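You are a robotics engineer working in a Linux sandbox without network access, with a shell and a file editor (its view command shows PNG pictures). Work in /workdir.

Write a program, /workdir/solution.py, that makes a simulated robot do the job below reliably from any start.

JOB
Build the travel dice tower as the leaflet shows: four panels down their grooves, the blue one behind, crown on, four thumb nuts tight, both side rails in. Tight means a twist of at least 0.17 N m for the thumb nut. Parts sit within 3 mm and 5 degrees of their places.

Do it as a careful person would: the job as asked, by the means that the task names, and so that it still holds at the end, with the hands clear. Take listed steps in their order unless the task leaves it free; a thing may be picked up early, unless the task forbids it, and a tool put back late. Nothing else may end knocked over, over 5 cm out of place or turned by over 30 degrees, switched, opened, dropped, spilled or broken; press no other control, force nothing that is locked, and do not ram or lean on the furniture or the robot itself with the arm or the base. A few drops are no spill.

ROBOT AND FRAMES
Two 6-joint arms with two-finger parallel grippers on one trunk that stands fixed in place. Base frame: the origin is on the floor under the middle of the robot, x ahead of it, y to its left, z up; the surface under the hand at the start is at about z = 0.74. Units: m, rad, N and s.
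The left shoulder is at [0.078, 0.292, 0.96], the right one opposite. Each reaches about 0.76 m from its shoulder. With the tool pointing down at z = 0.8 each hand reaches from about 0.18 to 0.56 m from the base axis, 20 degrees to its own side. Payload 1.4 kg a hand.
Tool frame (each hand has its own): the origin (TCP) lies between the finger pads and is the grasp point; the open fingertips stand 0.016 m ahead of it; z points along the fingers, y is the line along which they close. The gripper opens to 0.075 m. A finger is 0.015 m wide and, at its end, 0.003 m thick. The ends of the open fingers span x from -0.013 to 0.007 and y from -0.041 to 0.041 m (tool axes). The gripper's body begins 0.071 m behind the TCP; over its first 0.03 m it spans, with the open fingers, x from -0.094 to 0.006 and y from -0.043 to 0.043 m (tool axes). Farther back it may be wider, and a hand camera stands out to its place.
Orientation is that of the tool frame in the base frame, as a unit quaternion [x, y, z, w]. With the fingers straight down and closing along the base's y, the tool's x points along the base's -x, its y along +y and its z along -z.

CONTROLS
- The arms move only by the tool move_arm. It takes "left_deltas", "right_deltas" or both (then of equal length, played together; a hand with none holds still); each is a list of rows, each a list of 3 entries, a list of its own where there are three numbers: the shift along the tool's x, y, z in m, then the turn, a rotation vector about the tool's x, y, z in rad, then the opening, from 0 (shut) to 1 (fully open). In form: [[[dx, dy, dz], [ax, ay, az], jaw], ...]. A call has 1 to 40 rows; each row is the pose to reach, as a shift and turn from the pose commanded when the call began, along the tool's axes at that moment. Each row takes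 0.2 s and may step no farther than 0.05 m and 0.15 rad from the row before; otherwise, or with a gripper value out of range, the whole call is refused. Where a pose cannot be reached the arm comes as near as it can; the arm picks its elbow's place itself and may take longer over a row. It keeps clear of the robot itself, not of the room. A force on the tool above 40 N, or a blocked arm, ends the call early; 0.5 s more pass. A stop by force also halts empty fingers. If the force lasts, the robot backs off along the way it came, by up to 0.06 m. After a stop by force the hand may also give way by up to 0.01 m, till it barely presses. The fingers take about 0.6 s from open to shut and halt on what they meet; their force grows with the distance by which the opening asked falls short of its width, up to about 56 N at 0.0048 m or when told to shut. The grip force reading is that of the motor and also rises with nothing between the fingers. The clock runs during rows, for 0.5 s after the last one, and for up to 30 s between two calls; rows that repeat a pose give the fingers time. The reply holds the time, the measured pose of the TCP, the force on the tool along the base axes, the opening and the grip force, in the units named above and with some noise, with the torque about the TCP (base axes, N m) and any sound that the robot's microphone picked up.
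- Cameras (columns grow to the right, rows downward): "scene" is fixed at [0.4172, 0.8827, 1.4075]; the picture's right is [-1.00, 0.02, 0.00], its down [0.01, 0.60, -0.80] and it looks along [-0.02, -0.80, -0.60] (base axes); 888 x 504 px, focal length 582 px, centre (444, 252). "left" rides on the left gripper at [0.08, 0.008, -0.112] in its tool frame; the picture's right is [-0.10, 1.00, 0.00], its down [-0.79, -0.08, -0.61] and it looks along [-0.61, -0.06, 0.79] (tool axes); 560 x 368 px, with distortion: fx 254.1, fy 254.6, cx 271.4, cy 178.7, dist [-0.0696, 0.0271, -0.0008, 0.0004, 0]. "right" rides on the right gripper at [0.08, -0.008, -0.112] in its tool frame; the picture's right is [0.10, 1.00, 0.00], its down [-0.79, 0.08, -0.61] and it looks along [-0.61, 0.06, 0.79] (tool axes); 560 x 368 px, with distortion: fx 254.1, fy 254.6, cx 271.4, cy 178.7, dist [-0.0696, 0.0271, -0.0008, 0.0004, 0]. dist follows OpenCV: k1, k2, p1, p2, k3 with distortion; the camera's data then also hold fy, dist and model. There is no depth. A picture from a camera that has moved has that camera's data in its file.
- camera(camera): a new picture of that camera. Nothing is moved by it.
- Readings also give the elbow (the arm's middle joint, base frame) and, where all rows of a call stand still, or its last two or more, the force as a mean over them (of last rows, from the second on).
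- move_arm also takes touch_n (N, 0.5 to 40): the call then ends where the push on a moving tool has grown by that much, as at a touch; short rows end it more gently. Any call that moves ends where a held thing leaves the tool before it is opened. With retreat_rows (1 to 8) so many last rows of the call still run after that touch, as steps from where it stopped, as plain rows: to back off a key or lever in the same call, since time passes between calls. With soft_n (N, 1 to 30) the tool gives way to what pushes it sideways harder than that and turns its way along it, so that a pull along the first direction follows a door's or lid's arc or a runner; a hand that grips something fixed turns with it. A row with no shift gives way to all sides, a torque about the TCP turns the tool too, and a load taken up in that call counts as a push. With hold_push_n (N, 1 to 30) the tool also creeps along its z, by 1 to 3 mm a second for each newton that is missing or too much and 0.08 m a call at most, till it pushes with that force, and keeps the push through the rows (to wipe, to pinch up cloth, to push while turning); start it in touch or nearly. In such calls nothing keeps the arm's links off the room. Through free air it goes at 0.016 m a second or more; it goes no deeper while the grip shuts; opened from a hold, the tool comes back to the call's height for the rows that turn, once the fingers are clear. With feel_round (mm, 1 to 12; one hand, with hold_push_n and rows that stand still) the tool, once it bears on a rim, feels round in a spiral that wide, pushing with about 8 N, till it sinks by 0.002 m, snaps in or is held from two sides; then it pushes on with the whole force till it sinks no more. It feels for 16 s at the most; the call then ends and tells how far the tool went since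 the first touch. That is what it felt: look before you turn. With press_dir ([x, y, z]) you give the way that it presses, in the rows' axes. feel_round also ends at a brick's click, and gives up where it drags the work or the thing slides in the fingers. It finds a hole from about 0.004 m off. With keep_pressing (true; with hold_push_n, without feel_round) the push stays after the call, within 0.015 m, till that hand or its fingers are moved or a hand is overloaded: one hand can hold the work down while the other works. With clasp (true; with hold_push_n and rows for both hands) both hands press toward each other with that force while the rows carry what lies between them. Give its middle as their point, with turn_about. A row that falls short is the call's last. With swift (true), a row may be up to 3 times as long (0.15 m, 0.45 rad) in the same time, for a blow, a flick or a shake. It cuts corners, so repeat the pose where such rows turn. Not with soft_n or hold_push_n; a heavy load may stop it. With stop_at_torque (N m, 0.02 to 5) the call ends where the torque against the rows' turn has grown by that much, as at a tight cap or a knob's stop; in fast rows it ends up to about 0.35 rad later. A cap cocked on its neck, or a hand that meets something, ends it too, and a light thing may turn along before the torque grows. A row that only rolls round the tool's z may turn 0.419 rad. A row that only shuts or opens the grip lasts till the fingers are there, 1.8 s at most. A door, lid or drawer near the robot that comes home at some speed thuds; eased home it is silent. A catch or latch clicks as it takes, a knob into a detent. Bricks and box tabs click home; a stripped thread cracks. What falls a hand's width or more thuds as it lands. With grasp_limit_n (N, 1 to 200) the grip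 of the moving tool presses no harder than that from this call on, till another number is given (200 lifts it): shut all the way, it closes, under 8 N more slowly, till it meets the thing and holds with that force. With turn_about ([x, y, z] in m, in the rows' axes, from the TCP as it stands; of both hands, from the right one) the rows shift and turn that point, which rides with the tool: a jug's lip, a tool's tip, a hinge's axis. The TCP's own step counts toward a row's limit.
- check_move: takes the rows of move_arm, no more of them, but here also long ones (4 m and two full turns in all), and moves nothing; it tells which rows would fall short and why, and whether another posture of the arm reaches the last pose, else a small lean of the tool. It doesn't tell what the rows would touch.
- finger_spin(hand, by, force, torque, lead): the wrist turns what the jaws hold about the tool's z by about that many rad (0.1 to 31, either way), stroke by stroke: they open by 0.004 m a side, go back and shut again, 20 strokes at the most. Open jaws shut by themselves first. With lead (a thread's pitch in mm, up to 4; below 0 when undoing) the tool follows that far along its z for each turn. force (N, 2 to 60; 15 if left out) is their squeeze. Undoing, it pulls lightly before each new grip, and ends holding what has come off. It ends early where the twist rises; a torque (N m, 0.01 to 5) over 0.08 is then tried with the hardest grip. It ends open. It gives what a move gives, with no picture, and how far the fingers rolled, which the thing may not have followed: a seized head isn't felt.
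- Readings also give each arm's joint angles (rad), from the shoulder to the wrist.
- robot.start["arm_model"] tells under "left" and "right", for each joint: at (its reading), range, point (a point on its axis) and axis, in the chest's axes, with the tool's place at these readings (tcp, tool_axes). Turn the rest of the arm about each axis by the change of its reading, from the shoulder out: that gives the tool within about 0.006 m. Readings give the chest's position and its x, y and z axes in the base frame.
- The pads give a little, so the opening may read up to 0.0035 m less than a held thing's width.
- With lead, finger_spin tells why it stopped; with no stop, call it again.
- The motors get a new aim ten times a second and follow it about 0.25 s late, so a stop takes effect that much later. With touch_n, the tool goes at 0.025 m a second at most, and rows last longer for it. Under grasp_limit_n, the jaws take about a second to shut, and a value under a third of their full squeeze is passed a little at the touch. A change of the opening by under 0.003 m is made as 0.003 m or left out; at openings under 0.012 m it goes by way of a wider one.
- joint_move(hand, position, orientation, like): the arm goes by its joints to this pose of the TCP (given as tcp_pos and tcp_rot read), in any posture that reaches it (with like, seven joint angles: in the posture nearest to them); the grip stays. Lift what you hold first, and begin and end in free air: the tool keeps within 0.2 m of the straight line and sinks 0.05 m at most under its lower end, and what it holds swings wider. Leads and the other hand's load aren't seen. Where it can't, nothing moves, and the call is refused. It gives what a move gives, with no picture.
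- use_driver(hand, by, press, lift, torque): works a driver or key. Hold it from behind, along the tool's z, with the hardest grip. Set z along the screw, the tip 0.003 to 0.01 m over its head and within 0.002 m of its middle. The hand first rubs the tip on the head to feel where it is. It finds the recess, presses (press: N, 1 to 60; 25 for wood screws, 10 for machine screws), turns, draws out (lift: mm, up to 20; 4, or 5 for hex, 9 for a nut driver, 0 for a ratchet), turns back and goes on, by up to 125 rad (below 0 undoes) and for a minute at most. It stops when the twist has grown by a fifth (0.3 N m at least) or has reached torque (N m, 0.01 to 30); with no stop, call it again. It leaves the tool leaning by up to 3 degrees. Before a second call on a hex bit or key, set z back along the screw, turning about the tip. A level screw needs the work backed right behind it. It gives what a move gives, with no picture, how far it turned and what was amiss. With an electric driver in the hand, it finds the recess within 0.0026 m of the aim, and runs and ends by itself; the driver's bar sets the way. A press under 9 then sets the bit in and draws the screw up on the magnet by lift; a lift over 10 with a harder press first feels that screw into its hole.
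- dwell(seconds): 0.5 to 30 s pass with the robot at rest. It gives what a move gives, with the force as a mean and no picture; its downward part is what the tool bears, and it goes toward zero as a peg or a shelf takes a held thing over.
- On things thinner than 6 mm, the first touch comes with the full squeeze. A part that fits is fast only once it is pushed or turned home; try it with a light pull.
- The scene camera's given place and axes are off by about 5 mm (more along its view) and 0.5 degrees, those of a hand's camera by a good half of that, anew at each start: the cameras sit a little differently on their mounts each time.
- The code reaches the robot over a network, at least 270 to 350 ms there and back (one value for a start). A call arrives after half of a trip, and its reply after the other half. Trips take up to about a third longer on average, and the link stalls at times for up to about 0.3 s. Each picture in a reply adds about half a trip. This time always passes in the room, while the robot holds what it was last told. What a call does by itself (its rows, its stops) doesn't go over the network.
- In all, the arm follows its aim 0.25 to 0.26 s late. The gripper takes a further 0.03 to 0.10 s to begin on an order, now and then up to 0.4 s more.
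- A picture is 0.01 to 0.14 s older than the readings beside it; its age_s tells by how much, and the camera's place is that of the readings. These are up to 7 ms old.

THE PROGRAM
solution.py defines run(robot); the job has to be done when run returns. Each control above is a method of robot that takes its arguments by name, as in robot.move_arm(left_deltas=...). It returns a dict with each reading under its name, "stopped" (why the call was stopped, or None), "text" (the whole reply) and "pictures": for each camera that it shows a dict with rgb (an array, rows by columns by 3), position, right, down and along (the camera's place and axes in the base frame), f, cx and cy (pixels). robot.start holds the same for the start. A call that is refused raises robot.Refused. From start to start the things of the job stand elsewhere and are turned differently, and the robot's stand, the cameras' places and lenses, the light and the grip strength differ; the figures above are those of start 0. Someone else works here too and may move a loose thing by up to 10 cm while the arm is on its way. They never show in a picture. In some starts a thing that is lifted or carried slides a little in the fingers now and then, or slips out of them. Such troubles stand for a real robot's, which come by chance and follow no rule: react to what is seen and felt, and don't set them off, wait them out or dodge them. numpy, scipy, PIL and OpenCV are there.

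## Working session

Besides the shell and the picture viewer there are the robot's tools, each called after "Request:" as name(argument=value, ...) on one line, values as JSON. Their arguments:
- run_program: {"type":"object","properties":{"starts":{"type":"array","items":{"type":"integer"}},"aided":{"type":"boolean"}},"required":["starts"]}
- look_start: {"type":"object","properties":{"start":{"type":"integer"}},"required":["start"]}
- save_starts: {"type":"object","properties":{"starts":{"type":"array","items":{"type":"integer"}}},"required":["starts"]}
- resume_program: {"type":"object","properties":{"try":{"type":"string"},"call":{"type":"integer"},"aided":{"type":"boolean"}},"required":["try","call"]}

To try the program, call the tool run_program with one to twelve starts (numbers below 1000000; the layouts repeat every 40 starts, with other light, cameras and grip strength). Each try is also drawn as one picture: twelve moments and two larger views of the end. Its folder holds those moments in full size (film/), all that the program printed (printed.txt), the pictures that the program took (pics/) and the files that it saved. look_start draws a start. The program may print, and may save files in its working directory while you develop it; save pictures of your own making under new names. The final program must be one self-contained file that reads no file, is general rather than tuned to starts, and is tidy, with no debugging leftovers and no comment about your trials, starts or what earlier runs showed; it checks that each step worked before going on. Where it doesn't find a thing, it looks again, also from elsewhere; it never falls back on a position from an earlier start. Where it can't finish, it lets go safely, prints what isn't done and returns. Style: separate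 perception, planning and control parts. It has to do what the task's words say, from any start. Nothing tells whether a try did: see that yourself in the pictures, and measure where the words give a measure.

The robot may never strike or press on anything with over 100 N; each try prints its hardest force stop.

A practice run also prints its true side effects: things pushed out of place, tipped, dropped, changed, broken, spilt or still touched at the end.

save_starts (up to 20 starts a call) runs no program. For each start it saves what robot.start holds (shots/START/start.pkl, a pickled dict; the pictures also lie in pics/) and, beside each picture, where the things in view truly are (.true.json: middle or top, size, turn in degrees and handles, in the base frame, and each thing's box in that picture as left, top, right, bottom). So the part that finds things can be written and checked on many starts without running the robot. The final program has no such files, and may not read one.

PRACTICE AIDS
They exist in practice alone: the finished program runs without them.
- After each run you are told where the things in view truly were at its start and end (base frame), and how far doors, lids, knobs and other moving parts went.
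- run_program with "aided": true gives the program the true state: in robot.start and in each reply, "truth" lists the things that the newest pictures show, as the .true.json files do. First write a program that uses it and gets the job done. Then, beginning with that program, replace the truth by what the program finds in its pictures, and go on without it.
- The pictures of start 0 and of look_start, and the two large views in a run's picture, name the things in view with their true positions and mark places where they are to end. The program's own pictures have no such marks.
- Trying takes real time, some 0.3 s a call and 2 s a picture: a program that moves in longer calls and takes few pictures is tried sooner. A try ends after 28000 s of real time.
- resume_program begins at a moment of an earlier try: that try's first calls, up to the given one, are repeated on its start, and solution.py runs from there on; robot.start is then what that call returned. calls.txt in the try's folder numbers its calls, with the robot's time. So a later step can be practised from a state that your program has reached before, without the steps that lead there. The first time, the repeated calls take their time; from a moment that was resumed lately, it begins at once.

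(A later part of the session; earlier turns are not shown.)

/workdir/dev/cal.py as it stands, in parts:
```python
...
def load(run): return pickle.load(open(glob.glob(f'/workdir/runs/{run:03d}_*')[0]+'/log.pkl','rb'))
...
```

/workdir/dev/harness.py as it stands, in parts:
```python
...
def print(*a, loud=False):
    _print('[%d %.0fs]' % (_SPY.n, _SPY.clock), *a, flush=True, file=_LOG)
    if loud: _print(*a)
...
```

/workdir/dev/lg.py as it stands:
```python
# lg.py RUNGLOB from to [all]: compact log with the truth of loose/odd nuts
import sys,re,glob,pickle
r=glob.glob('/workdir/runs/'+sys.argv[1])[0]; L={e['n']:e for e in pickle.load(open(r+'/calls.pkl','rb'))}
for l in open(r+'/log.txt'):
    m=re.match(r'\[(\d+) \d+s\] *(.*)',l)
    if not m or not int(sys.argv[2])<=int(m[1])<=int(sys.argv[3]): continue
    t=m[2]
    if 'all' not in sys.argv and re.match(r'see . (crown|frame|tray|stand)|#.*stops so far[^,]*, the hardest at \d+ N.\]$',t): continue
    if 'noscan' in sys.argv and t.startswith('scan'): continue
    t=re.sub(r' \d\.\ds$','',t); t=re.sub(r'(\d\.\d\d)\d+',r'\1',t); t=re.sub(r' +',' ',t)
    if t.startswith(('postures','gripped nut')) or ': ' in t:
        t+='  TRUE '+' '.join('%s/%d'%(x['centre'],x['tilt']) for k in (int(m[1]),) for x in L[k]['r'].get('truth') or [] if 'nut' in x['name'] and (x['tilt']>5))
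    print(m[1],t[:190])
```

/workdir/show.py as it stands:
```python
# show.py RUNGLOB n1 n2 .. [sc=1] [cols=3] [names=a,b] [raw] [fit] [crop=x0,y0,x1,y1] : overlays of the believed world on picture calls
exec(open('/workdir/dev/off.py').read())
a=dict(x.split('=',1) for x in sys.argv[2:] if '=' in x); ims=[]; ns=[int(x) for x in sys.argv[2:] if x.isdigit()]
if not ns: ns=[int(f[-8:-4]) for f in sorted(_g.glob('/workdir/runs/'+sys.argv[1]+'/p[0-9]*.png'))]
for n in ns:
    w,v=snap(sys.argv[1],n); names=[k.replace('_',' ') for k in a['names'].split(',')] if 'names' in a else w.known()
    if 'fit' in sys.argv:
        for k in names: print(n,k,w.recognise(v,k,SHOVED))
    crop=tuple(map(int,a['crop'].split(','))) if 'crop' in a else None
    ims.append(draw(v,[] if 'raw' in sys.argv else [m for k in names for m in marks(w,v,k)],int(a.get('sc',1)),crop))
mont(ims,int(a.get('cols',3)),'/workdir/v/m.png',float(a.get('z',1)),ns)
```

Request:
run_program(starts=[80,41,46,48,50,54,56,60], aided=true)

```text
start 80: the program ran to its end; ended at 1608 s after 685 calls; force stops 0; side effects: none; picture: runs/028_start80/film.png
truly, at the start (base frame, m): tower frame middle [0.443, 0.12, 0.827], turned -27.0 degrees; short yellow panel middle [0.378, 0.462, 0.798], turned -92.0 degrees; clear panel middle [0.399, 0.346, 0.815], turned -92.0 degrees; blue panel middle [0.488, 0.459, 0.815], turned -92.0 degrees; tall red panel middle [0.459, 0.344, 0.814], turned -92.0 degrees; square crown middle [0.489, -0.121, 0.752], turned -95.0 degrees; side rail middle [0.398, -0.239, 0.761], turned 59.0 degrees; side rail middle [0.399, -0.102, 0.761], turned -95.0 degrees; thumb nut middle [0.526, -0.232, 0.753], turned 72.0 degrees; thumb nut middle [0.515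, -0.279, 0.753], turned -95.0 degrees; thumb nut middle [0.462, -0.218, 0.753], turned -95.0 degrees; thumb nut middle [0.466, -0.288, 0.753], turned 173.0 degrees; panel stand middle [0.431, 0.403, 0.753], turned -92.0 degrees; fittings tray middle [0.463, -0.171, 0.746], turned -95.0 degrees
truly, at the end (base frame, m): tower frame middle [0.346, 0.121, 0.827], turned -71.0 degrees; short yellow panel middle [0.335, 0.153, 0.841], turned -161.0 degrees; clear panel middle [0.285, 0.159, 0.825], turned 109.0 degrees; blue panel middle [0.371, 0.188, 0.825], turned 109.0 degrees; tall red panel middle [0.32, 0.193, 0.825], turned 19.0 degrees; square crown middle [0.328, 0.173, 0.899], turned -160.0 degrees; side rail middle [0.321, 0.057, 0.766], turned 109.0 degrees; side rail middle [0.405, 0.087, 0.766], turned -71.0 degrees; thumb nut middle [0.385, 0.145, 0.912], turned 29.0 degrees; thumb nut middle [0.3, 0.116, 0.912], turned -135.0 degrees; thumb nut middle [0.27, 0.201, 0.912], turned -102.0 degrees; thumb nut middle [0.355, 0.23, 0.912], turned 74.0 degrees; panel stand middle [0.431, 0.403, 0.753], turned -92.0 degrees; fittings tray middle [0.463, -0.171, 0.746], turned -95.0 degrees
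ALL DONE

start 41: the program ran to its end; ended at 1448 s after 609 calls; force stops 0; side effects: none; picture: runs/028_start41/film.png
truly, at the start (base frame, m): tower frame middle [0.406, -0.023, 0.827], turned -175.0 degrees; short yellow panel middle [0.304, 0.343, 0.798], turned -99.0 degrees; clear panel middle [0.31, 0.224, 0.815], turned -99.0 degrees; blue panel middle [0.413, 0.325, 0.815], turned -99.0 degrees; tall red panel middle [0.369, 0.215, 0.814], turned -99.0 degrees; square crown middle [0.415, -0.23, 0.752], turned -89.0 degrees; side rail middle [0.324, -0.346, 0.761], turned -89.0 degrees; side rail middle [0.322, -0.22, 0.761], turned -89.0 degrees; thumb nut middle [0.455, -0.328, 0.753], turned -89.0 degrees; thumb nut middle [0.455, -0.384, 0.753], turned -89.0 degrees; thumb nut middle [0.397, -0.329, 0.753], turned -89.0 degrees; thumb nut middle [0.387, -0.398, 0.753], turned 88.0 degrees; fittings tray middle [0.393, -0.282, 0.746], turned -89.0 degrees; panel stand middle [0.349, 0.277, 0.753], turned -99.0 degrees; travel tower leaflet middle [0.673, -0.226, 0.873], turned -90.0 degrees
truly, at the end (base frame, m): tower frame middle [0.276, -0.008, 0.827], turned -90.0 degrees; short yellow panel middle [0.276, 0.026, 0.841], turned 180.0 degrees; blue panel middle [0.321, 0.046, 0.825], turned 90.0 degrees; tall red panel middle [0.276, 0.067, 0.825], turned 0.0 degrees; square crown middle [0.277, 0.047, 0.899], turned 180.0 degrees; side rail middle [0.321, -0.061, 0.766], turned 90.0 degrees; side rail middle [0.231, -0.06, 0.766], turned -90.0 degrees; thumb nut middle [0.231, 0.002, 0.912], turned -178.0 degrees; thumb nut middle [0.232, 0.092, 0.912], turned -116.0 degrees; thumb nut middle [0.322,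 0.091, 0.912], turned -115.0 degrees; thumb nut middle [0.321, 0.001, 0.912], turned 57.0 degrees; panel stand middle [0.349, 0.276, 0.753], turned -99.0 degrees; fittings tray middle [0.393, -0.282, 0.746], turned -89.0 degrees; red t-shirt middle [0.594, 0.576, 0.79], its own corners (two of the hem, then the upper outer ends) [[0.551, 0.478, 0.746], [0.569, 0.51, 0.745], [0.634, 0.48, 0.774], [0.619, 0.48, 0.748]], the middle of its top edge [0.616, 0.634, 0.823], 12% lying open; washing basket middle [0.6, 0.58, 0.782], turned 180.0 degrees
ALL DONE

start 46: the program ran to its end; ended at 1492 s after 629 calls; force stops 0; side effects: none; picture: runs/028_start46/film.png
truly, at the start (base frame, m): tower frame middle [0.394, 0.027, 0.827], turned -114.0 degrees; short yellow panel middle [0.32, 0.38, 0.798], turned -99.0 degrees; clear panel middle [0.327, 0.261, 0.815], turned -99.0 degrees; blue panel middle [0.429, 0.362, 0.815], turned -99.0 degrees; tall red panel middle [0.385, 0.252, 0.814], turned -99.0 degrees; square crown middle [0.428, -0.224, 0.752], turned -92.0 degrees; side rail middle [0.332, -0.336, 0.761], turned -92.0 degrees; side rail middle [0.336, -0.21, 0.761], turned -92.0 degrees; thumb nut middle [0.472, -0.328, 0.753], turned -76.0 degrees; thumb nut middle [0.475, -0.392, 0.753], turned -165.0 degrees; thumb nut middle [0.406, -0.323, 0.753], turned -92.0 degrees; thumb nut middle [0.404, -0.379, 0.753], turned -92.0 degrees; panel stand middle [0.365, 0.314, 0.753], turned -99.0 degrees; red t-shirt middle [0.594, 0.576, 0.79], its own corners (two of the hem, then the upper outer ends) [[0.551, 0.478, 0.746], [0.569, 0.51, 0.745], [0.634, 0.48, 0.774], [0.619, 0.48, 0.748]], the middle of its top edge [0.616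, 0.634, 0.823], 12% lying open; fittings tray middle [0.404, -0.276, 0.746], turned -92.0 degrees; washing basket middle [0.6, 0.58, 0.782], turned 180.0 degrees
truly, at the end (base frame, m): tower frame middle [0.281, 0.016, 0.827], turned -91.0 degrees; short yellow panel middle [0.282, 0.05, 0.841], turned 179.0 degrees; clear panel middle [0.237, 0.072, 0.825], turned -91.0 degrees; blue panel middle [0.326, 0.071, 0.825], turned 89.0 degrees; tall red panel middle [0.283, 0.092, 0.825], turned -1.0 degrees; square crown middle [0.282, 0.072, 0.899], turned 179.0 degrees; side rail middle [0.236, -0.035, 0.766], turned 89.0 degrees; side rail middle [0.325, -0.037, 0.766], turned -91.0 degrees; thumb nut middle [0.237, 0.117, 0.912], turned -102.0 degrees; thumb nut middle [0.326, 0.026, 0.912], turned 171.0 degrees; thumb nut middle [0.327, 0.116, 0.912], turned -120.0 degrees; thumb nut middle [0.236, 0.027, 0.912], turned -146.0 degrees; panel stand middle [0.365, 0.314, 0.753], turned -99.0 degrees; fittings tray middle [0.404, -0.276, 0.746], turned -92.0 degrees; red t-shirt middle [0.594, 0.576, 0.79], its own corners (two of the hem, then the upper outer ends) [[0.551, 0.478, 0.746], [0.569, 0.51, 0.745], [0.634, 0.48, 0.774], [0.619, 0.48, 0.748]], the middle of its top edge [0.616, 0.634, 0.823], 12% lying open; washing basket middle [0.6, 0.58, 0.782], turned 180.0 degrees
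ALL DONE

start 48: the program ran to its end; ended at 1617 s after 647 calls; force stops 0; side effects: none; picture: runs/028_start48/film.png
truly, at the start (base frame, m): tower frame middle [0.451, -0.02, 0.827], turned -117.0 degrees; short yellow panel middle [0.385, 0.308, 0.798], turned -90.0 degrees; clear panel middle [0.41, 0.192, 0.815], turned -90.0 degrees; blue panel middle [0.495, 0.308, 0.815], turned -90.0 degrees; tall red panel middle [0.469, 0.192, 0.814], turned -90.0 degrees; square crown middle [0.483, -0.272, 0.752], turned -90.0 degrees; side rail middle [0.39, -0.386, 0.761], turned -90.0 degrees; side rail middle [0.391, -0.26, 0.761], turned -90.0 degrees; thumb nut middle [0.505, -0.385, 0.753], turned -54.0 degrees; thumb nut middle [0.509, -0.438, 0.753], turned -55.0 degrees; thumb nut middle [0.463, -0.37, 0.753], turned -90.0 degrees; thumb nut middle [0.463, -0.426, 0.753], turned -90.0 degrees; panel stand middle [0.44, 0.25, 0.753], turned -90.0 degrees; fittings tray middle [0.461, -0.323, 0.746], turned -90.0 degrees; red t-shirt middle [0.644, 0.526, 0.79], its own corners (two of the hem, then the upper outer ends) [[0.601, 0.428, 0.746], [0.619, 0.46, 0.745], [0.684, 0.43, 0.774], [0.669, 0.43, 0.748]], the middle of its top edge [0.666, 0.584, 0.823], 12% lying open; washing basket middle [0.65, 0.53, 0.782], turned 180.0 degrees
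truly, at the end (base frame, m): tower frame middle [0.3, -0.002, 0.827], turned -89.0 degrees; short yellow panel middle [0.299, 0.032, 0.841], turned -179.0 degrees; clear panel middle [0.254, 0.052, 0.825], turned -89.0 degrees; blue panel middle [0.343, 0.054, 0.825], turned 91.0 degrees; tall red panel middle [0.298, 0.074, 0.825], turned 1.0 degrees; square crown middle [0.298, 0.053, 0.899], turned -88.0 degrees; side rail middle [0.346, -0.053, 0.766], turned 92.0 degrees; side rail middle [0.383, -0.26, 0.761], turned -92.0 degrees; thumb nut middle [0.252, 0.097, 0.912], turned 39.0 degrees; thumb nut middle [0.255, 0.007, 0.912], turned -111.0 degrees; thumb nut middle [0.344, 0.009, 0.912], turned -57.0 degrees; thumb nut middle [0.342, 0.099, 0.912], turned -87.0 degrees; fittings tray middle [0.461, -0.323, 0.746], turned -90.0 degrees; panel stand middle [0.44, 0.25, 0.753], turned -90.0 degrees; red t-shirt middle [0.644, 0.526, 0.79], its own corners (two of the hem, then the upper outer ends) [[0.601, 0.428, 0.746], [0.619, 0.46, 0.745], [0.684, 0.43, 0.774], [0.669, 0.43, 0.748]], the middle of its top edge [0.666, 0.584, 0.823], 12% lying open
fit the nut 1: the nut 1 is not where it was
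fit the nut 1: the nut 1 is not where it was
fit the nut 4: the nut 4 is not where it was
fit the rail 1: the right arm stopped: stopped in row 6 (right hand): the held thing left the tool; the commanded pose is now the measured one
ALL DONE

start 50: the program ran to its end; ended at 1653 s after 698 calls; force stops 0; side effects: none; picture: runs/028_start50/film.png
truly, at the start (base frame, m): tower frame middle [0.378, 0.12, 0.827], turned 21.0 degrees; short yellow panel middle [0.335, 0.458, 0.798], turned -90.0 degrees; clear panel middle [0.36, 0.342, 0.815], turned -90.0 degrees; blue panel middle [0.445, 0.458, 0.815], turned -90.0 degrees; tall red panel middle [0.419, 0.342, 0.814], turned -90.0 degrees; square crown middle [0.441, -0.122, 0.752], turned -91.0 degrees; side rail middle [0.347, -0.236, 0.761], turned -91.0 degrees; side rail middle [0.349, -0.11, 0.761], turned -91.0 degrees; thumb nut middle [0.478, -0.221, 0.753], turned -91.0 degrees; thumb nut middle [0.478, -0.277, 0.753], turned -91.0 degrees; thumb nut middle [0.407, -0.228, 0.753], turned -41.0 degrees; thumb nut middle [0.42, -0.276, 0.753], turned -91.0 degrees; fittings tray middle [0.418, -0.173, 0.746], turned -91.0 degrees; panel stand middle [0.39, 0.4, 0.753], turned -90.0 degrees
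truly, at the end (base frame, m): tower frame middle [0.314, 0.108, 0.827], turned -81.0 degrees; short yellow panel middle [0.309, 0.141, 0.841], turned -171.0 degrees; clear panel middle [0.261, 0.155, 0.825], turned -81.0 degrees; blue panel middle [0.349, 0.169, 0.825], turned 99.0 degrees; tall red panel middle [0.302, 0.183, 0.825], turned 9.0 degrees; square crown middle [0.306, 0.162, 0.899], turned -171.0 degrees; side rail middle [0.278, 0.049, 0.766], turned -81.0 degrees; side rail middle [0.366, 0.063, 0.766], turned -81.0 degrees; thumb nut middle [0.356, 0.125, 0.912], turned -132.0 degrees; thumb nut middle [0.253, 0.199, 0.912], turned -132.0 degrees; thumb nut middle [0.342, 0.213, 0.912], turned -144.0 degrees; thumb nut middle [0.268, 0.11, 0.912], turned -110.0 degrees; panel stand middle [0.39, 0.4, 0.753], turned -90.0 degrees; fittings tray middle [0.418, -0.173, 0.746], turned -91.0 degrees
fit the nut 4: the fingers missed the nut 4
ALL DONE

start 54: the program ran to its end; ended at 1514 s after 629 calls; force stops 0; side effects: none; picture: runs/028_start54/film.png
truly, at the start (base frame, m): tower frame middle [0.403, 0.076, 0.827], turned -28.0 degrees; short yellow panel middle [0.316, 0.383, 0.798], turned -78.0 degrees; clear panel middle [0.364, 0.274, 0.815], turned -78.0 degrees; blue panel middle [0.424, 0.405, 0.815], turned -78.0 degrees; tall red panel middle [0.422, 0.286, 0.814], turned -78.0 degrees; square crown middle [0.44, -0.174, 0.752], turned -91.0 degrees; side rail middle [0.346, -0.287, 0.761], turned -91.0 degrees; side rail middle [0.349, -0.161, 0.761], turned -91.0 degrees; thumb nut middle [0.477, -0.274, 0.753], turned -91.0 degrees; thumb nut middle [0.493, -0.317, 0.753], turned -34.0 degrees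; thumb nut middle [0.417, -0.287, 0.753], turned -8.0 degrees; thumb nut middle [0.418, -0.329, 0.753], turned -91.0 degrees; panel stand middle [0.381, 0.337, 0.753], turned -78.0 degrees; fittings tray middle [0.417, -0.226, 0.746], turned -91.0 degrees
truly, at the end (base frame, m): tower frame middle [0.293, 0.051, 0.827], turned -90.0 degrees; short yellow panel middle [0.292, 0.085, 0.841], turned -180.0 degrees; clear panel middle [0.248, 0.105, 0.825], turned -90.0 degrees; blue panel middle [0.338, 0.105, 0.825], turned 90.0 degrees; tall red panel middle [0.293, 0.127, 0.825], turned 0.0 degrees; square crown middle [0.293, 0.105, 0.899], turned -180.0 degrees; side rail middle [0.248, -0.002, 0.766], turned -89.0 degrees; side rail middle [0.338, -0.001, 0.766], turned -90.0 degrees; thumb nut middle [0.338, 0.151, 0.912], turned -122.0 degrees; thumb nut middle [0.338, 0.061, 0.912], turned -29.0 degrees; thumb nut middle [0.248, 0.06, 0.912], turned -153.0 degrees; panel stand middle [0.381, 0.337, 0.753], turned -78.0 degrees; fittings tray middle [0.417, -0.226, 0.746], turned -91.0 degrees; red t-shirt middle [0.594, 0.627, 0.79], its own corners (two of the hem, then the upper outer ends) [[0.551, 0.528, 0.746], [0.569, 0.56, 0.745], [0.634, 0.53, 0.774], [0.619, 0.53, 0.748]], the middle of its top edge [0.616, 0.685, 0.823], 12% lying open
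ALL DONE

start 56: the program ran to its end; ended at 488 s after 187 calls; force stops 0; side effects: none; picture: runs/028_start56/film.png
truly, at the start (base frame, m): tower frame middle [0.351, -0.017, 0.827], turned 49.0 degrees; short yellow panel middle [0.335, 0.308, 0.798], turned -90.0 degrees; clear panel middle [0.36, 0.192, 0.815], turned -90.0 degrees; blue panel middle [0.445, 0.308, 0.815], turned -90.0 degrees; tall red panel middle [0.419, 0.192, 0.814], turned -90.0 degrees; square crown middle [0.429, -0.261, 0.752], turned -88.0 degrees; side rail middle [0.341, -0.379, 0.761], turned -88.0 degrees; side rail middle [0.337, -0.253, 0.761], turned -88.0 degrees; thumb nut middle [0.457, -0.377, 0.753], turned 87.0 degrees; thumb nut middle [0.474, -0.414, 0.753], turned -88.0 degrees; thumb nut middle [0.414, -0.36, 0.753], turned -88.0 degrees; thumb nut middle [0.416, -0.416, 0.753], turned -88.0 degrees; fittings tray middle [0.409, -0.314, 0.746], turned -88.0 degrees; panel stand middle [0.39, 0.25, 0.753], turned -90.0 degrees; travel tower leaflet middle [0.656, -0.303, 0.873], turned -83.0 degrees; red t-shirt middle [0.594, 0.526, 0.79], its own corners (two of the hem, then the upper outer ends) [[0.551, 0.428, 0.746], [0.569, 0.46, 0.745], [0.634, 0.43, 0.774], [0.619, 0.43, 0.748]], the middle of its top edge [0.616, 0.584, 0.823], 12% lying open
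truly, at the end (base frame, m): tower frame middle [0.287, -0.024, 0.827], turned -90.0 degrees; short yellow panel middle [0.287, 0.01, 0.841], turned 180.0 degrees; clear panel middle [0.36, 0.192, 0.815], turned -90.0 degrees; blue panel middle [0.543, -0.043, 0.779], turned 42.0 degrees; tall red panel middle [0.288, 0.052, 0.825], turned 0.0 degrees; square crown middle [0.429, -0.261, 0.752], turned -88.0 degrees; side rail middle [0.341, -0.379, 0.761], turned -88.0 degrees; side rail middle [0.337, -0.253, 0.761], turned -88.0 degrees; thumb nut middle [0.457, -0.377, 0.753], turned 87.0 degrees; thumb nut middle [0.474, -0.414, 0.753], turned -88.0 degrees; thumb nut middle [0.414, -0.36, 0.753], turned -88.0 degrees; thumb nut middle [0.416, -0.416, 0.753], turned -88.0 degrees; fittings tray middle [0.409, -0.314, 0.746], turned -88.0 degrees; panel stand middle [0.39, 0.25, 0.753], turned -90.0 degrees; red t-shirt middle [0.594, 0.526, 0.79], its own corners (two of the hem, then the upper outer ends) [[0.551, 0.428, 0.746], [0.569, 0.46, 0.745], [0.634, 0.43, 0.774], [0.619, 0.43, 0.748]], the middle of its top edge [0.616, 0.584, 0.823], 12% lying open; washing basket middle [0.6, 0.53, 0.782], turned 180.0 degrees
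fit the blue: the left arm stopped: stopped in row 23 (left hand): the held thing left the tool; the commanded pose is now the measured one
fit the blue: the blue is neither in the stand nor in its grooves
fit the blue: the blue is neither in the stand nor in its grooves
fit the blue: the blue is neither in the stand nor in its grooves
fit the blue: the blue is neither in the stand nor in its grooves
fit the blue: the blue is neither in the stand nor in its grooves
fit the blue: the blue is neither in the stand nor in its grooves
NOT DONE fit the blue

start 60: the program ran to its end; ended at 1601 s after 634 calls; force stops 0; side effects: none; picture: runs/028_start60/film.png
truly, at the start (base frame, m): tower frame middle [0.358, -0.009, 0.827], turned 164.0 degrees; short yellow panel middle [0.322, 0.355, 0.798], turned -95.0 degrees; clear panel middle [0.336, 0.238, 0.815], turned -95.0 degrees; blue panel middle [0.431, 0.345, 0.815], turned -95.0 degrees; tall red panel middle [0.395, 0.232, 0.814], turned -95.0 degrees; square crown middle [0.431, -0.229, 0.752], turned -87.0 degrees; side rail middle [0.346, -0.349, 0.761], turned -87.0 degrees; side rail middle [0.338, -0.224, 0.761], turned -87.0 degrees; thumb nut middle [0.476, -0.326, 0.753], turned -87.0 degrees; thumb nut middle [0.479, -0.382, 0.753], turned -87.0 degrees; thumb nut middle [0.418, -0.329, 0.753], turned -87.0 degrees; thumb nut middle [0.403, -0.393, 0.753], turned 36.0 degrees; panel stand middle [0.371, 0.292, 0.753], turned -95.0 degrees; fittings tray middle [0.412, -0.282, 0.746], turned -87.0 degrees; red t-shirt middle [0.594, 0.576, 0.79], its own corners (two of the hem, then the upper outer ends) [[0.551, 0.478, 0.746], [0.569, 0.51, 0.745], [0.634, 0.48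, 0.774], [0.619, 0.48, 0.748]], the middle of its top edge [0.616, 0.634, 0.823], 12% lying open; washing basket middle [0.6, 0.58, 0.782], turned 180.0 degrees
truly, at the end (base frame, m): tower frame middle [0.299, -0.01, 0.827], turned -82.0 degrees; short yellow panel middle [0.294, 0.024, 0.841], turned -172.0 degrees; clear panel middle [0.246, 0.039, 0.825], turned -82.0 degrees; blue panel middle [0.335, 0.051, 0.825], turned 98.0 degrees; tall red panel middle [0.288, 0.066, 0.825], turned 8.0 degrees; square crown middle [0.291, 0.045, 0.899], turned -172.0 degrees; side rail middle [0.351, -0.055, 0.766], turned 98.0 degrees; side rail middle [0.261, -0.068, 0.766], turned -82.0 degrees; thumb nut middle [0.24, 0.083, 0.912], turned -135.0 degrees; thumb nut middle [0.342, 0.007, 0.912], turned -138.0 degrees; thumb nut middle [0.329, 0.096, 0.912], turned -136.0 degrees; thumb nut middle [0.253, -0.006, 0.912], turned 22.0 degrees; panel stand middle [0.371, 0.293, 0.753], turned -96.0 degrees; fittings tray middle [0.412, -0.282, 0.746], turned -87.0 degrees; red t-shirt middle [0.594, 0.576, 0.79], its own corners (two of the hem, then the upper outer ends) [[0.551, 0.478, 0.746], [0.569, 0.51, 0.745], [0.634, 0.48, 0.774], [0.619, 0.48, 0.748]], the middle of its top edge [0.616, 0.634, 0.823], 12% lying open; washing basket middle [0.6, 0.58, 0.782], turned 180.0 degrees
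fit the clear: the clear did not go in
fit the nut 3: the nut 3 is not where it was
ALL DONE
```

```bash
cd /workdir; cat dev/slips.py; python dev/slips.py '02[3-8]*' | cut -c1-250
```

```text
exec(open('/workdir/dev/off.py').read())
import re
for r in sorted(sum((_g.glob('/workdir/runs/'+a) for a in sys.argv[1:]),[])):
    run=r.split('/')[-1]; txt=open(r+'/log.txt').read()
    if not os.path.exists(r+'/calls.pkl'): continue
    L={e['n']:e for e in pickle.load(open(r+'/calls.pkl','rb'))}
    for m in re.finditer(r'# (\d+) move_arm \[.stopped in row (\d+) \((\w+) hand\): the held thing left',txt):
        n=int(m[1]); h=m[3]; g=list(re.finditer(r'\[(\d+) (\d+)s\] gripped (\w+ ?\d?) ([\d.]+)',txt[:m.start()]))[-1]; k=int(g[1])
        R=Rotation.from_quat(L[k]['r'][h+'_tcp_rot']).as_matrix(); rows=L[n]['kw'][h+'_deltas']
        print(run,g[3],'w',g[4],'pitch %.2f'%math.acos(-R[2,2]),'call +%d'%(n-k),'row %s/%d'%(m[2],len(rows)),'t +%.1f'%(L[n]['r']['clock']-L[k]['r']['clock']),'from',np.array(L[k]['r'][h+'_tcp_pos']),'at',np.array(L[n]['r'][h+'_tcp_pos']),'w now',L[n]['r'][h+'_grip_width'],[l for l in L[n]['r'] if 'sound' in l or 'hear' in l])
024_start82 nut 4 w 0.0212 pitch 0.44 call +1 row 6/6 t +2.6 from [ 0.576 -0.427  0.771] at [ 0.572 -0.426  0.795] w now 0.0 []
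025_start79 nut 3 w 0.0229 pitch 0.42 call +4 row 4/26 t +8.1 from [ 0.433 -0.221  0.766] at [ 0.507 -0.168  0.867] w now 0.0 []
026_start47 nut 2 w 0.022 pitch 0.71 call +23 row 10/18 t +48.0 from [ 0.363 -0.326  0.77 ] at [0.343 0.164 0.951] w now 0.0 []
026_start47 nut 4 w 0.0213 pitch 0.42 call +3 row 6/17 t +5.2 from [ 0.4   -0.261  0.767] at [ 0.444 -0.111  0.878] w now 0.0 []
026_start49 nut 1 w 0.0213 pitch 0.78 call +30 row 2/2 t +69.6 from [ 0.553 -0.228  0.763] at [ 0.487 -0.273  0.769] w now 0.0 []
026_start70 nut 4 w 0.0212 pitch 0.72 call +18 row 8/10 t +40.5 from [ 0.427 -0.279  0.768] at [0.377 0.13  0.944] w now 0.0 []
027_start13 nut 1 w 0.0224 pitch 0.70 call +2 row 1/33 t +3.7 from [ 0.55  -0.279  0.766] at [ 0.546 -0.28   0.798] w now 0.0 []
027_start13 nut 4 w 0.0213 pitch 0.51 call +1 row 6/6 t +2.5 from [ 0.495 -0.262  0.768] at [ 0.493 -0.262  0.798] w now 0.0 []
```

View /workdir/runs/028_start56/film.png

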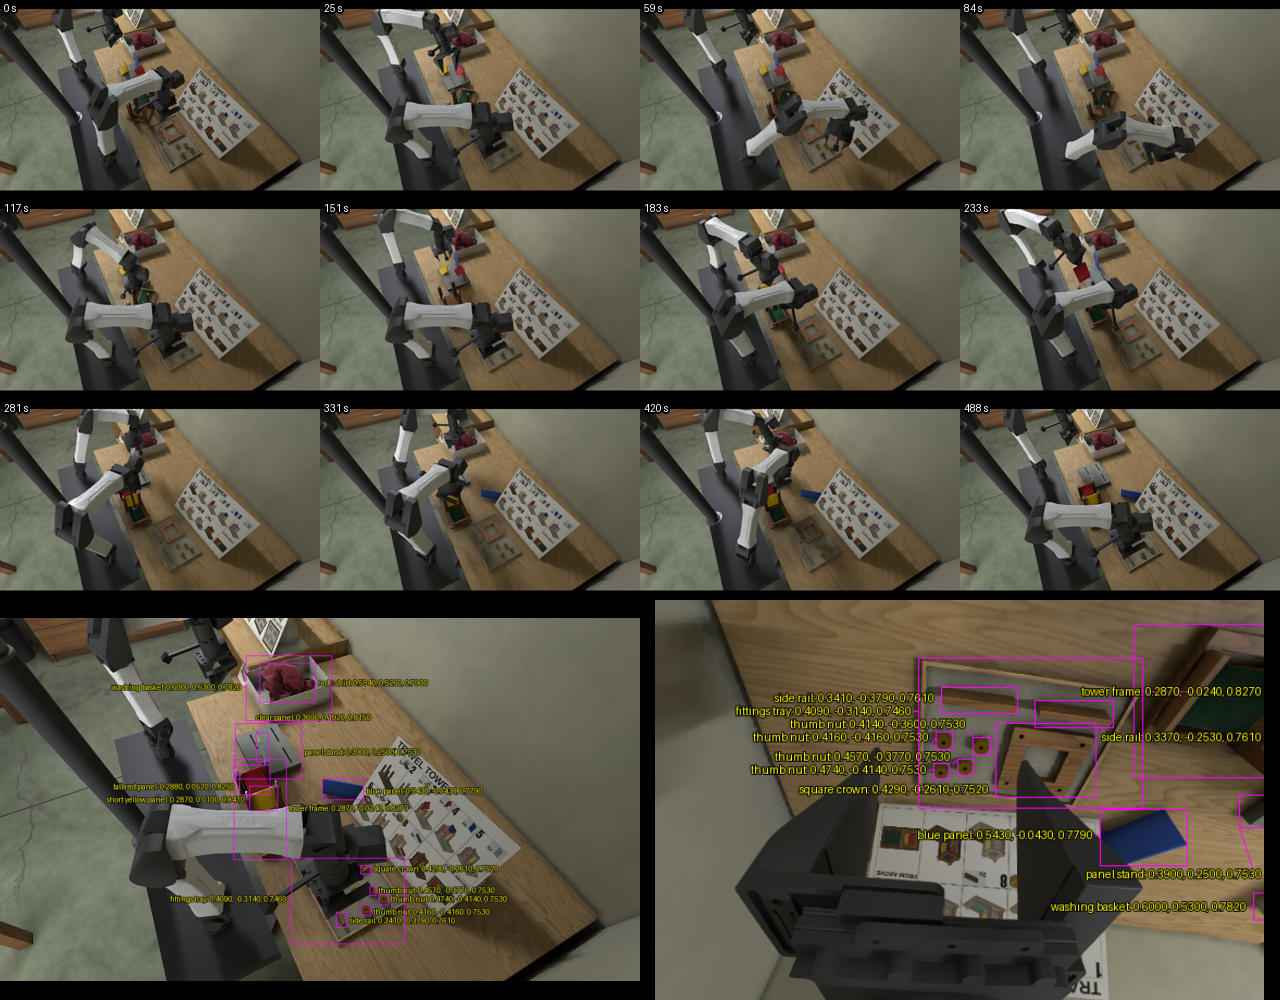

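```bash
cd /workdir && cat > dev/ev.py <<'E'
# ev.py RUN from to hand substr : compact calls with the truth of things matching substr
import pickle,sys,glob,numpy as np
r=glob.glob('/workdir/runs/'+sys.argv[1])[0]; h=sys.argv[4]
for e in pickle.load(open(r+'/calls.pkl','rb')):
    if int(sys.argv[2])<=e['n']<=int(sys.argv[3]):
        x=e['r']; k=[a for a in e['kw'] if 'deltas' in a]
        print(e['n'],x.get('clock'),(k[0][0]+str(len(e['kw'][k[0]]))) if k else 'cam '+e['kw'].get('camera','')[:1],*([x.get(h+'_tcp_pos'),x.get(h+'_grip_width'),x.get(h+'_grip_force'),x.get(h+'_force')] if k else []),(x.get('stopped') or '')[:50],[(t['centre'],t['yaw'],t['tilt']) for t in x.get('truth') or [] if sys.argv[5] in t['name']],[l for l in x.get('text','').split('\n') if 'sound' in l or 'hear' in l])
E
grep -n "gripped blue\|held thing" runs/028_start56/log.txt | cut -c1-160; grep -n "gripped rail\|held thing" runs/028_start48/log.txt | cut -c1-160
```

```text
100:[105 289s] gripped blue 0.0042 [-0.0005 -0.0003  0.0016  0.0022  0.0005 -0.0004]
102:[108 298s] # 108 move_arm ['heard: thud', 'stopped in row 23 (left hand): the held thing left the tool; the commanded pose is now the measured one']
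103:[108 298s] fit the blue: the left arm stopped: stopped in row 23 (left hand): the held thing left the tool; the commanded pose is now the measured one
622:[596 1508s] gripped rail 1 0.009 [ 0.0001  0.0019  0.001  -0.0037 -0.0052  0.0053]
624:[600 1517s] # 600 move_arm ['heard: thud', 'stopped in row 6 (right hand): the held thing left the tool; the commanded pose is now the measured one']
625:[600 1517s] fit the rail 1: the right arm stopped: stopped in row 6 (right hand): the held thing left the tool; the commanded pose is now the measured one
653:[624 1561s] gripped rail 2 0.009 [ 0.0012 -0.0007  0.0012  0.001   0.0002 -0.0039]
```

```bash
cd /workdir && python dev/ev.py 028_start56 104 112 left blue | cut -c1-230; python dev/ev.py 028_start48 595 604 right rail | cut -c1-260; python dev/lg.py 028_start48 596 622 all noscan| cut -c1-150; sed -i 's/move_arm \\\[.stopped in row/move_arm \\[.*?stopped in row/' dev/slips.py; python dev/slips.py '0[012]*' | cut -c1-250
```

```text
104 287.4 l7 [0.4404, 0.3062, 0.878] 0.027 0.0 [0.5, -0.2, 1.1]  [([0.445, 0.308, 0.815], -90.0, 0)] []
105 288.8 l2 [0.4406, 0.3062, 0.8768] 0.0042 55.6 [1.9, -0.6, -0.1]  [([0.445, 0.308, 0.815], -90.0, 0)] []
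106 290.9 l6 [0.4412, 0.3067, 0.908] 0.0042 56.4 [2.2, -1.1, 0.5]  [([0.445, 0.308, 0.846], -90.0, 0)] []
107 None cam l  [([0.445, 0.308, 0.846], -90.0, 0)] []
108 297.8 l34 [0.401, 0.0736, 1.0893] 0.0 41.7 [0.7, -1.1, -0.2] stopped in row 23 (left hand): the held thing left [([0.543, -0.043, 0.779], 42.0, 90)] []
109 299.2 l2 [0.401, 0.0737, 1.0893] 0.0099 0.1 [0.0, -0.7, 0.0]  [([0.543, -0.043, 0.779], 42.0, 90)] []
110 301.1 l5 [0.3833, 0.0925, 1.1356] 0.0099 0.2 [-2.7, 0.6, -3.8]  [([0.543, -0.043, 0.779], 42.0, 90)] []
111 306.1 r20 [0.3834, 0.0926, 1.1358] 0.0099 0.1 [-0.8, -0.5, -1.5]  [([0.543, -0.043, 0.779], 42.0, 90)] []
112 None cam r  [([0.543, -0.043, 0.779], 42.0, 90)] []
595 1506.5 r7 [0.3883, -0.2617, 0.7782] 0.0303 0.1 [0.5, -0.4, 0.5]  [([0.39, -0.386, 0.761], -90.0, 0), ([0.391, -0.26, 0.761], -90.0, 0)] []
596 1507.9 r2 [0.3874, -0.2613, 0.777] 0.009 57.8 [-0.8, -0.8, 0.1]  [([0.39, -0.386, 0.761], -90.0, 0), ([0.389, -0.26, 0.761], -90.0, 0)] []
597 1510.0 r6 [0.3855, -0.2614, 0.8079] 0.009 57.9 [-0.4, 0.1, -1.2]  [([0.39, -0.386, 0.761], -90.0, 0), ([0.387, -0.26, 0.792], -90.0, 1)] []
598 None cam r  [([0.39, -0.386, 0.761], -90.0, 0), ([0.387, -0.26, 0.792], -90.0, 1)] []
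599 1514.6 l15 [0.3857, -0.2613, 0.8079] 0.009 58.0 [-0.1, 1.0, -0.6]  [([0.39, -0.386, 0.761], -90.0, 0), ([0.387, -0.26, 0.792], -90.0, 1)] []
600 1517.1 r18 [0.378, -0.2194, 0.8808] 0.0 41.0 [0.7, -0.2, 0.6] stopped in row 6 (right hand): the held thing left [([0.39, -0.386, 0.761], -90.0, 0), ([0.383, -0.26, 0.761], -92.0, 0)] []
601 1518.5 l2 [0.378, -0.2194, 0.8808] 0.0 41.4 [0.2, 0.0, 0.7]  [([0.39, -0.386, 0.761], -90.0, 0), ([0.383, -0.26, 0.761], -92.0, 0)] []
602 1520.2 l4 [0.378, -0.2194, 0.8808] 0.0 41.0 [0.2, -0.4, 0.1]  [([0.39, -0.386, 0.761], -90.0, 0), ([0.383, -0.26, 0.761], -92.0, 0)] []
603 1521.6 r2 [0.3778, -0.2201, 0.8804] 0.01 0.1 [-0.4, 0.4, -0.5]  [([0.39, -0.386, 0.761], -90.0, 0), ([0.383, -0.26, 0.761], -92.0, 0)] []
604 1523.4 r5 [0.3784, -0.246, 0.9267] 0.01 0.0 [-0.6, -0.1, -0.4]  [([0.39, -0.386, 0.761], -90.0, 0), ([0.383, -0.26, 0.761], -92.0, 0)] []
596 gripped rail 1 0.00 [ 0.00 0.00 0.00 -0.00 -0.00 0.00]
598 see r rail 1 True (0.65 n86 c1.0 s9) moved 3.5 0.6
600 # 600 move_arm ['heard: thud', 'stopped in row 6 (right hand): the held thing left the tool; the commanded pose is now the measured one']  TRUE 
600 fit the rail 1: the right arm stopped: stopped in row 6 (right hand): the held thing left the tool; the commanded pose is now the measured one  TR
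607 see r crown True (0.68 n318 c1.0 s5) moved 0.4 0.1
607 see r frame True (0.60 n942 c1.0 s1) moved 0.1 0.0
609 see r tray True (0.77 n660 c1.0 s3) moved 0.0 0.0
611 see r crown True (0.59 n54 c1.0 s1) moved 0.1 0.0
611 see r frame True (0.65 n666 c1.0 s12) moved 0.5 0.0
611 see r rail 1 True (0.71 n109 c1.0 s14) moved 7.8 0.3
612 see l crown True (0.70 n70 c1.0 s0) moved 0.0 0.0
612 see l frame True (0.84 n294 c1.0 s1) moved 0.0 0.0
613 see r crown True (0.54 n52 c1.0 s1) moved 0.0 0.0
613 see r frame True (0.63 n695 c1.0 s8) moved 0.1 0.0
613 see r rail 1 True (0.71 n109 c1.0 s1) moved 0.3 0.0
614 see r crown True (0.60 n50 c1.0 s1) moved 0.0 0.0
614 see r frame True (0.60 n697 c1.0 s2) moved 0.0 0.0
614 see r rail 1 True (0.68 n109 c1.0 s1) moved 0.1 0.0
614 seated [ 0.00 -0.00 -0.00 0.00 0. -0.00] -4.86 0.00
615 see l crown True (0.72 n70 c1.0 s0) moved 0.0 0.0
615 see l frame True (0.85 n293 c1.0 s1) moved 0.0 0.0
616 see r crown True (0.56 n51 c1.0 s0) moved 0.0 0.0
616 see r frame True (0.63 n692 c1.0 s3) moved 0.0 0.0
616 see r rail 1 True (0.69 n109 c1.0 s1) moved 0.1 0.0
617 see r crown True (0.69 n52 c1.0 s1) moved 0.0 0.0
617 see r frame True (0.61 n687 c1.0 s2) moved 0.0 0.0
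617 see r rail 1 True (0.72 n109 c1.0 s4) moved 0.2 0.0
617 seated [ 0.00 -0.00 -0.00 0.00 0.00 -0.00 ] -5.01 0.00
617 ===== fit the rail 2
619 see r tray True (0.71 n338 c1.0 s3) moved 0.0 0.0
619 see r rail 2 True (0.57 n155 c1.0 s24) moved 1.5 0.2Traceback (most recent call last):
  File "/workdir/dev/slips.py", line 4, in <module>
    run=r.split('/')[-1]; txt=open(r+'/log.txt').read()
                              ~~~~^^^^^^^^^^^^^^
FileNotFoundError: [Errno 2] No such file or directory: '/workdir/runs/003_start10/log.txt'
```

```bash
cd /workdir && cat dev/harness.py; python show.py '028_start48' 611 612 sc=1.5 cols=2 names=rail_1
```

```text
# ---- dev harness
import pickle as _pk, time as _tm, os as _os, traceback as _tb, copy as _cp
np.set_printoptions(precision=4, suppress=True, linewidth=170)
class _Spy:
    def __init__(s, robot, n=0):
        s.seen = {}
        s._r, s.n, s.start, s.Refused, s.clock, s.log, s.b, s.truth = robot, n, robot.start, robot.Refused, 0, [], None, robot.start.get('truth')
    def __getattr__(s, k):
        f = getattr(s._r, k)
        def g(**kw):
            r = f(**kw); s.n += 1; s.clock = r.get('clock', s.clock); s.truth = r.get('truth') or s.truth
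            e = dict(n=s.n, f=k, kw=kw, r={a: b for a, b in r.items() if a not in ('pictures', 'text')}, aim=dict(s.b.arms.aim) if s.b else None)
            if k not in ('camera','move_arm') or r.get('stopped') or set(r) - _KEYS: print('#', s.n, k, [l for l in r.get('text','').split('\n') if not l.startswith(('left_','right_','chest','head','clock','left joints','right joints'))])
            if k == 'camera' and s.b:
                w = s.b.world
                e['pic'] = {a: b for a, b in r['pictures'][kw['camera']].items() if a != 'rgb'}
                cv2.imwrite('p%04d.png' % s.n, np.ascontiguousarray(r['pictures'][kw['camera']]['rgb'][:, :, ::-1]))
                _pk.dump(dict(e=e, x=w.x, P=w.P, q=w.q, opening=w.opening, mount=w.mount, edge=w.table_edge, things={n: (t.parent, t.T) for n, t in w.things.items()}), open('p%04d.pkl' % s.n, 'wb'))
            s.log.append(e)
            if r.get('truth'):
                for x in r['truth']:
                    if x['name'] in ('tower frame', 'panel stand', 'fittings tray', 'square crown') or x['name'].endswith('panel'):
                        o = s.seen.get(x['name']); c = np.r_[x['centre'], x['yaw'] / 1000, x['tilt'] / 1000]
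                        if o is not None and abs(c - o).max() > 0.0025 and (x['name'] in ('tower frame', 'panel stand', 'fittings tray')): print('  TRUE MOVE', x['name'], o, '->', c)
                        if o is None or abs(c - o).max() > 0.0025: s.seen[x['name']] = c
            return r
        return g
_SPY = None
_KEYS = {'stopped', 'clock', 'text', 'pictures', 'truth', 'taken', 'head pan, tilt', 'chest position', 'chest axes'} | {h + k for h in SIDE for k in ('_tcp_pos', '_tcp_rot', '_force', '_mean force', '_ft_torque', '_grip_width', '_grip_force', '_joint angles', '_elbow', " joints allow a turn about the tool's z of")}
_print = print
_LOG = open('log.txt', 'w')
def print(*a, loud=False):
    _print('[%d %.0fs]' % (_SPY.n, _SPY.clock), *a, flush=True, file=_LOG)
    if loud: _print(*a)
_rec = World.recognise
def _rec2(w, view, name, wider=()):
    T0 = w.pose(name); w._seen = []; t = _tm.process_time()
    r = _rec(w, view, name, wider)
    d = apart(T0, w.pose(name))
    if r is not None: print('  see', view.hand[0], name, r, ' '.join(w._seen), 'moved %.1f %.1f' % (d[0] * 1e3, math.degrees(d[1])), '%.1fs' % (_tm.process_time() - t))
    return r
World.recognise = _rec2
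_sig = World.sight
def _sig2(w, view, name, *a, **k):
    s = _sig(w, view, name, *a, **k)
    if hasattr(w, '_seen'): w._seen.append('-' if s is None else '(%.2f n%d c%.1f s%.0f)' % (s.merit(), s.size, s.colour, w.surprise(view.hand, name, s)))
    return s
World.sight = _sig2
_scan = World.scan
def _scan2(w, view, name, *a, **k):
    F = _scan(w, view, name, *a, **k); print('  scan', name, ' '.join('%.2f' % f.merit() for f in F)); return F
World.scan = _scan2
def _save(b, label):
    r, b.arms.robot = b.arms.robot, None; lt = b.world.latest
    b.world.latest = {h: _cp.copy(v) for h, v in lt.items()}
    for v in b.world.latest.values(): v.cache = {}
    _pk.dump((_SPY.n, {k: v for k, v in vars(b).items() if k not in ('world', 'arms')}, {k: v for k, v in vars(b.arms).items() if k != 'world'},
              {k: v for k, v in vars(b.world).items() if k not in ('things', 'fingers', 'latest')}, {h: vars(v) for h, v in b.world.latest.items()},
              {n: (t.parent, t.T, t.last_seen, t.taken_from) for n, t in b.world.things.items()}), open('ck_%s.pkl' % label.replace(' ', '_'), 'wb'))
    b.arms.robot, b.world.latest = r, lt
def _load(path):
    n, vb, va, vw, lt, th = _pk.load(open(path, 'rb'))
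    b = Builder.__new__(Builder); vars(b).update(vb)
    w = b.world = World(_pk.load(open('/workdir/shots/0/start.pkl', 'rb'))); vars(w).update(vw)
    for h, v in lt.items(): w.latest[h] = View.__new__(View); vars(w.latest[h]).update(v); vars(w.latest[h]).setdefault('glare', np.zeros((368, 560), np.float32))
    for k, v in th.items(): t = w.things[k]; t.parent, t.T, t.last_seen, t.taken_from = (v + (None, None))[:4]
    w.charted = vw.get('charted', True)
    b.arms = Arms.__new__(Arms); vars(b.arms).update(va); b.arms.world = w
    return n, b
def run(robot):
    global _SPY
    _SPY = _Spy(robot)
    if RESUME:
        _SPY.n, b = _load(RESUME[0]); b.arms.robot = _SPY
    else: b = Builder(_SPY)
    _SPY.b = b
    steps = b.steps() + [('clear the hands', None, b.clear_hands)]; names = [t[0] for t in steps]
    try:
        for title, subject, step in steps[names.index(RESUME[1]) if RESUME else 0:]:
            print('=====', title); _save(b, title)
            if title == STOP_AT: break
            if hasattr(b, 'insist'):
                if not b.insist(title, subject, step): print('NOT DONE', title, loud=True); b.insist(*steps[-1]); break
            else: step()
        else: print('ALL DONE', loud=True); _save(b, 'end')
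    except Exception as e: print(_tb.format_exc()); _print(title, repr(e))
    finally: _pk.dump(_SPY.log, open('calls.pkl', 'wb'))Traceback (most recent call last):
  File "/workdir/show.py", line 10, in <module>
    ims.append(draw(v,[] if 'raw' in sys.argv else [m for k in names for m in marks(w,v,k)],int(a.get('sc',1)),crop))
                                                                                            ~~~^^^^^^^^^^^^^^^
ValueError: invalid literal for int() with base 10: '1.5'
```

View /workdir/v/m.png

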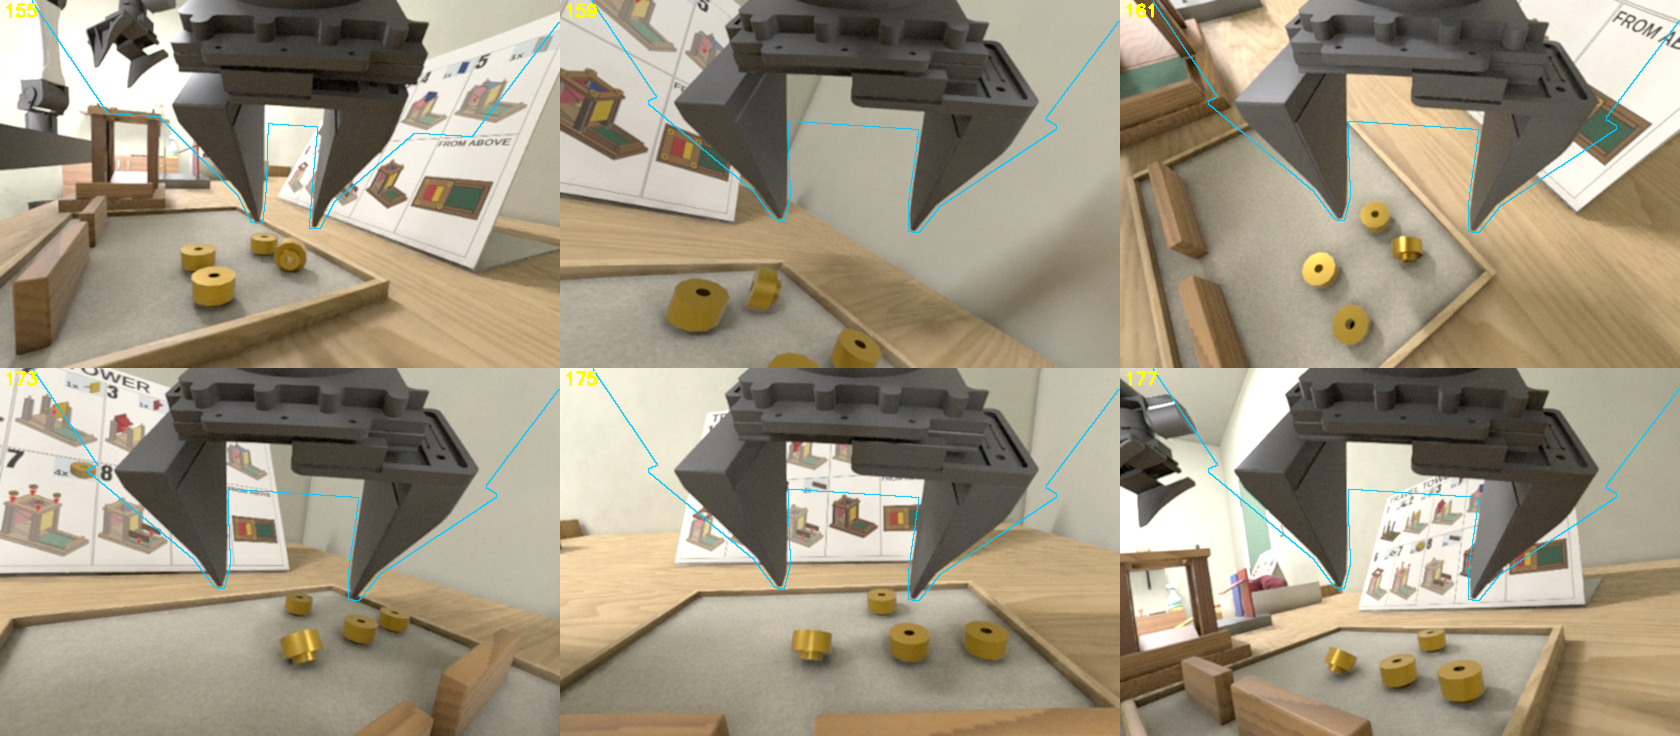

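```bash
cd /workdir && rm v/m.png; python show.py '028_start48' 613 sc=2 cols=1 names=rail_1
```

```text
(no output)
```

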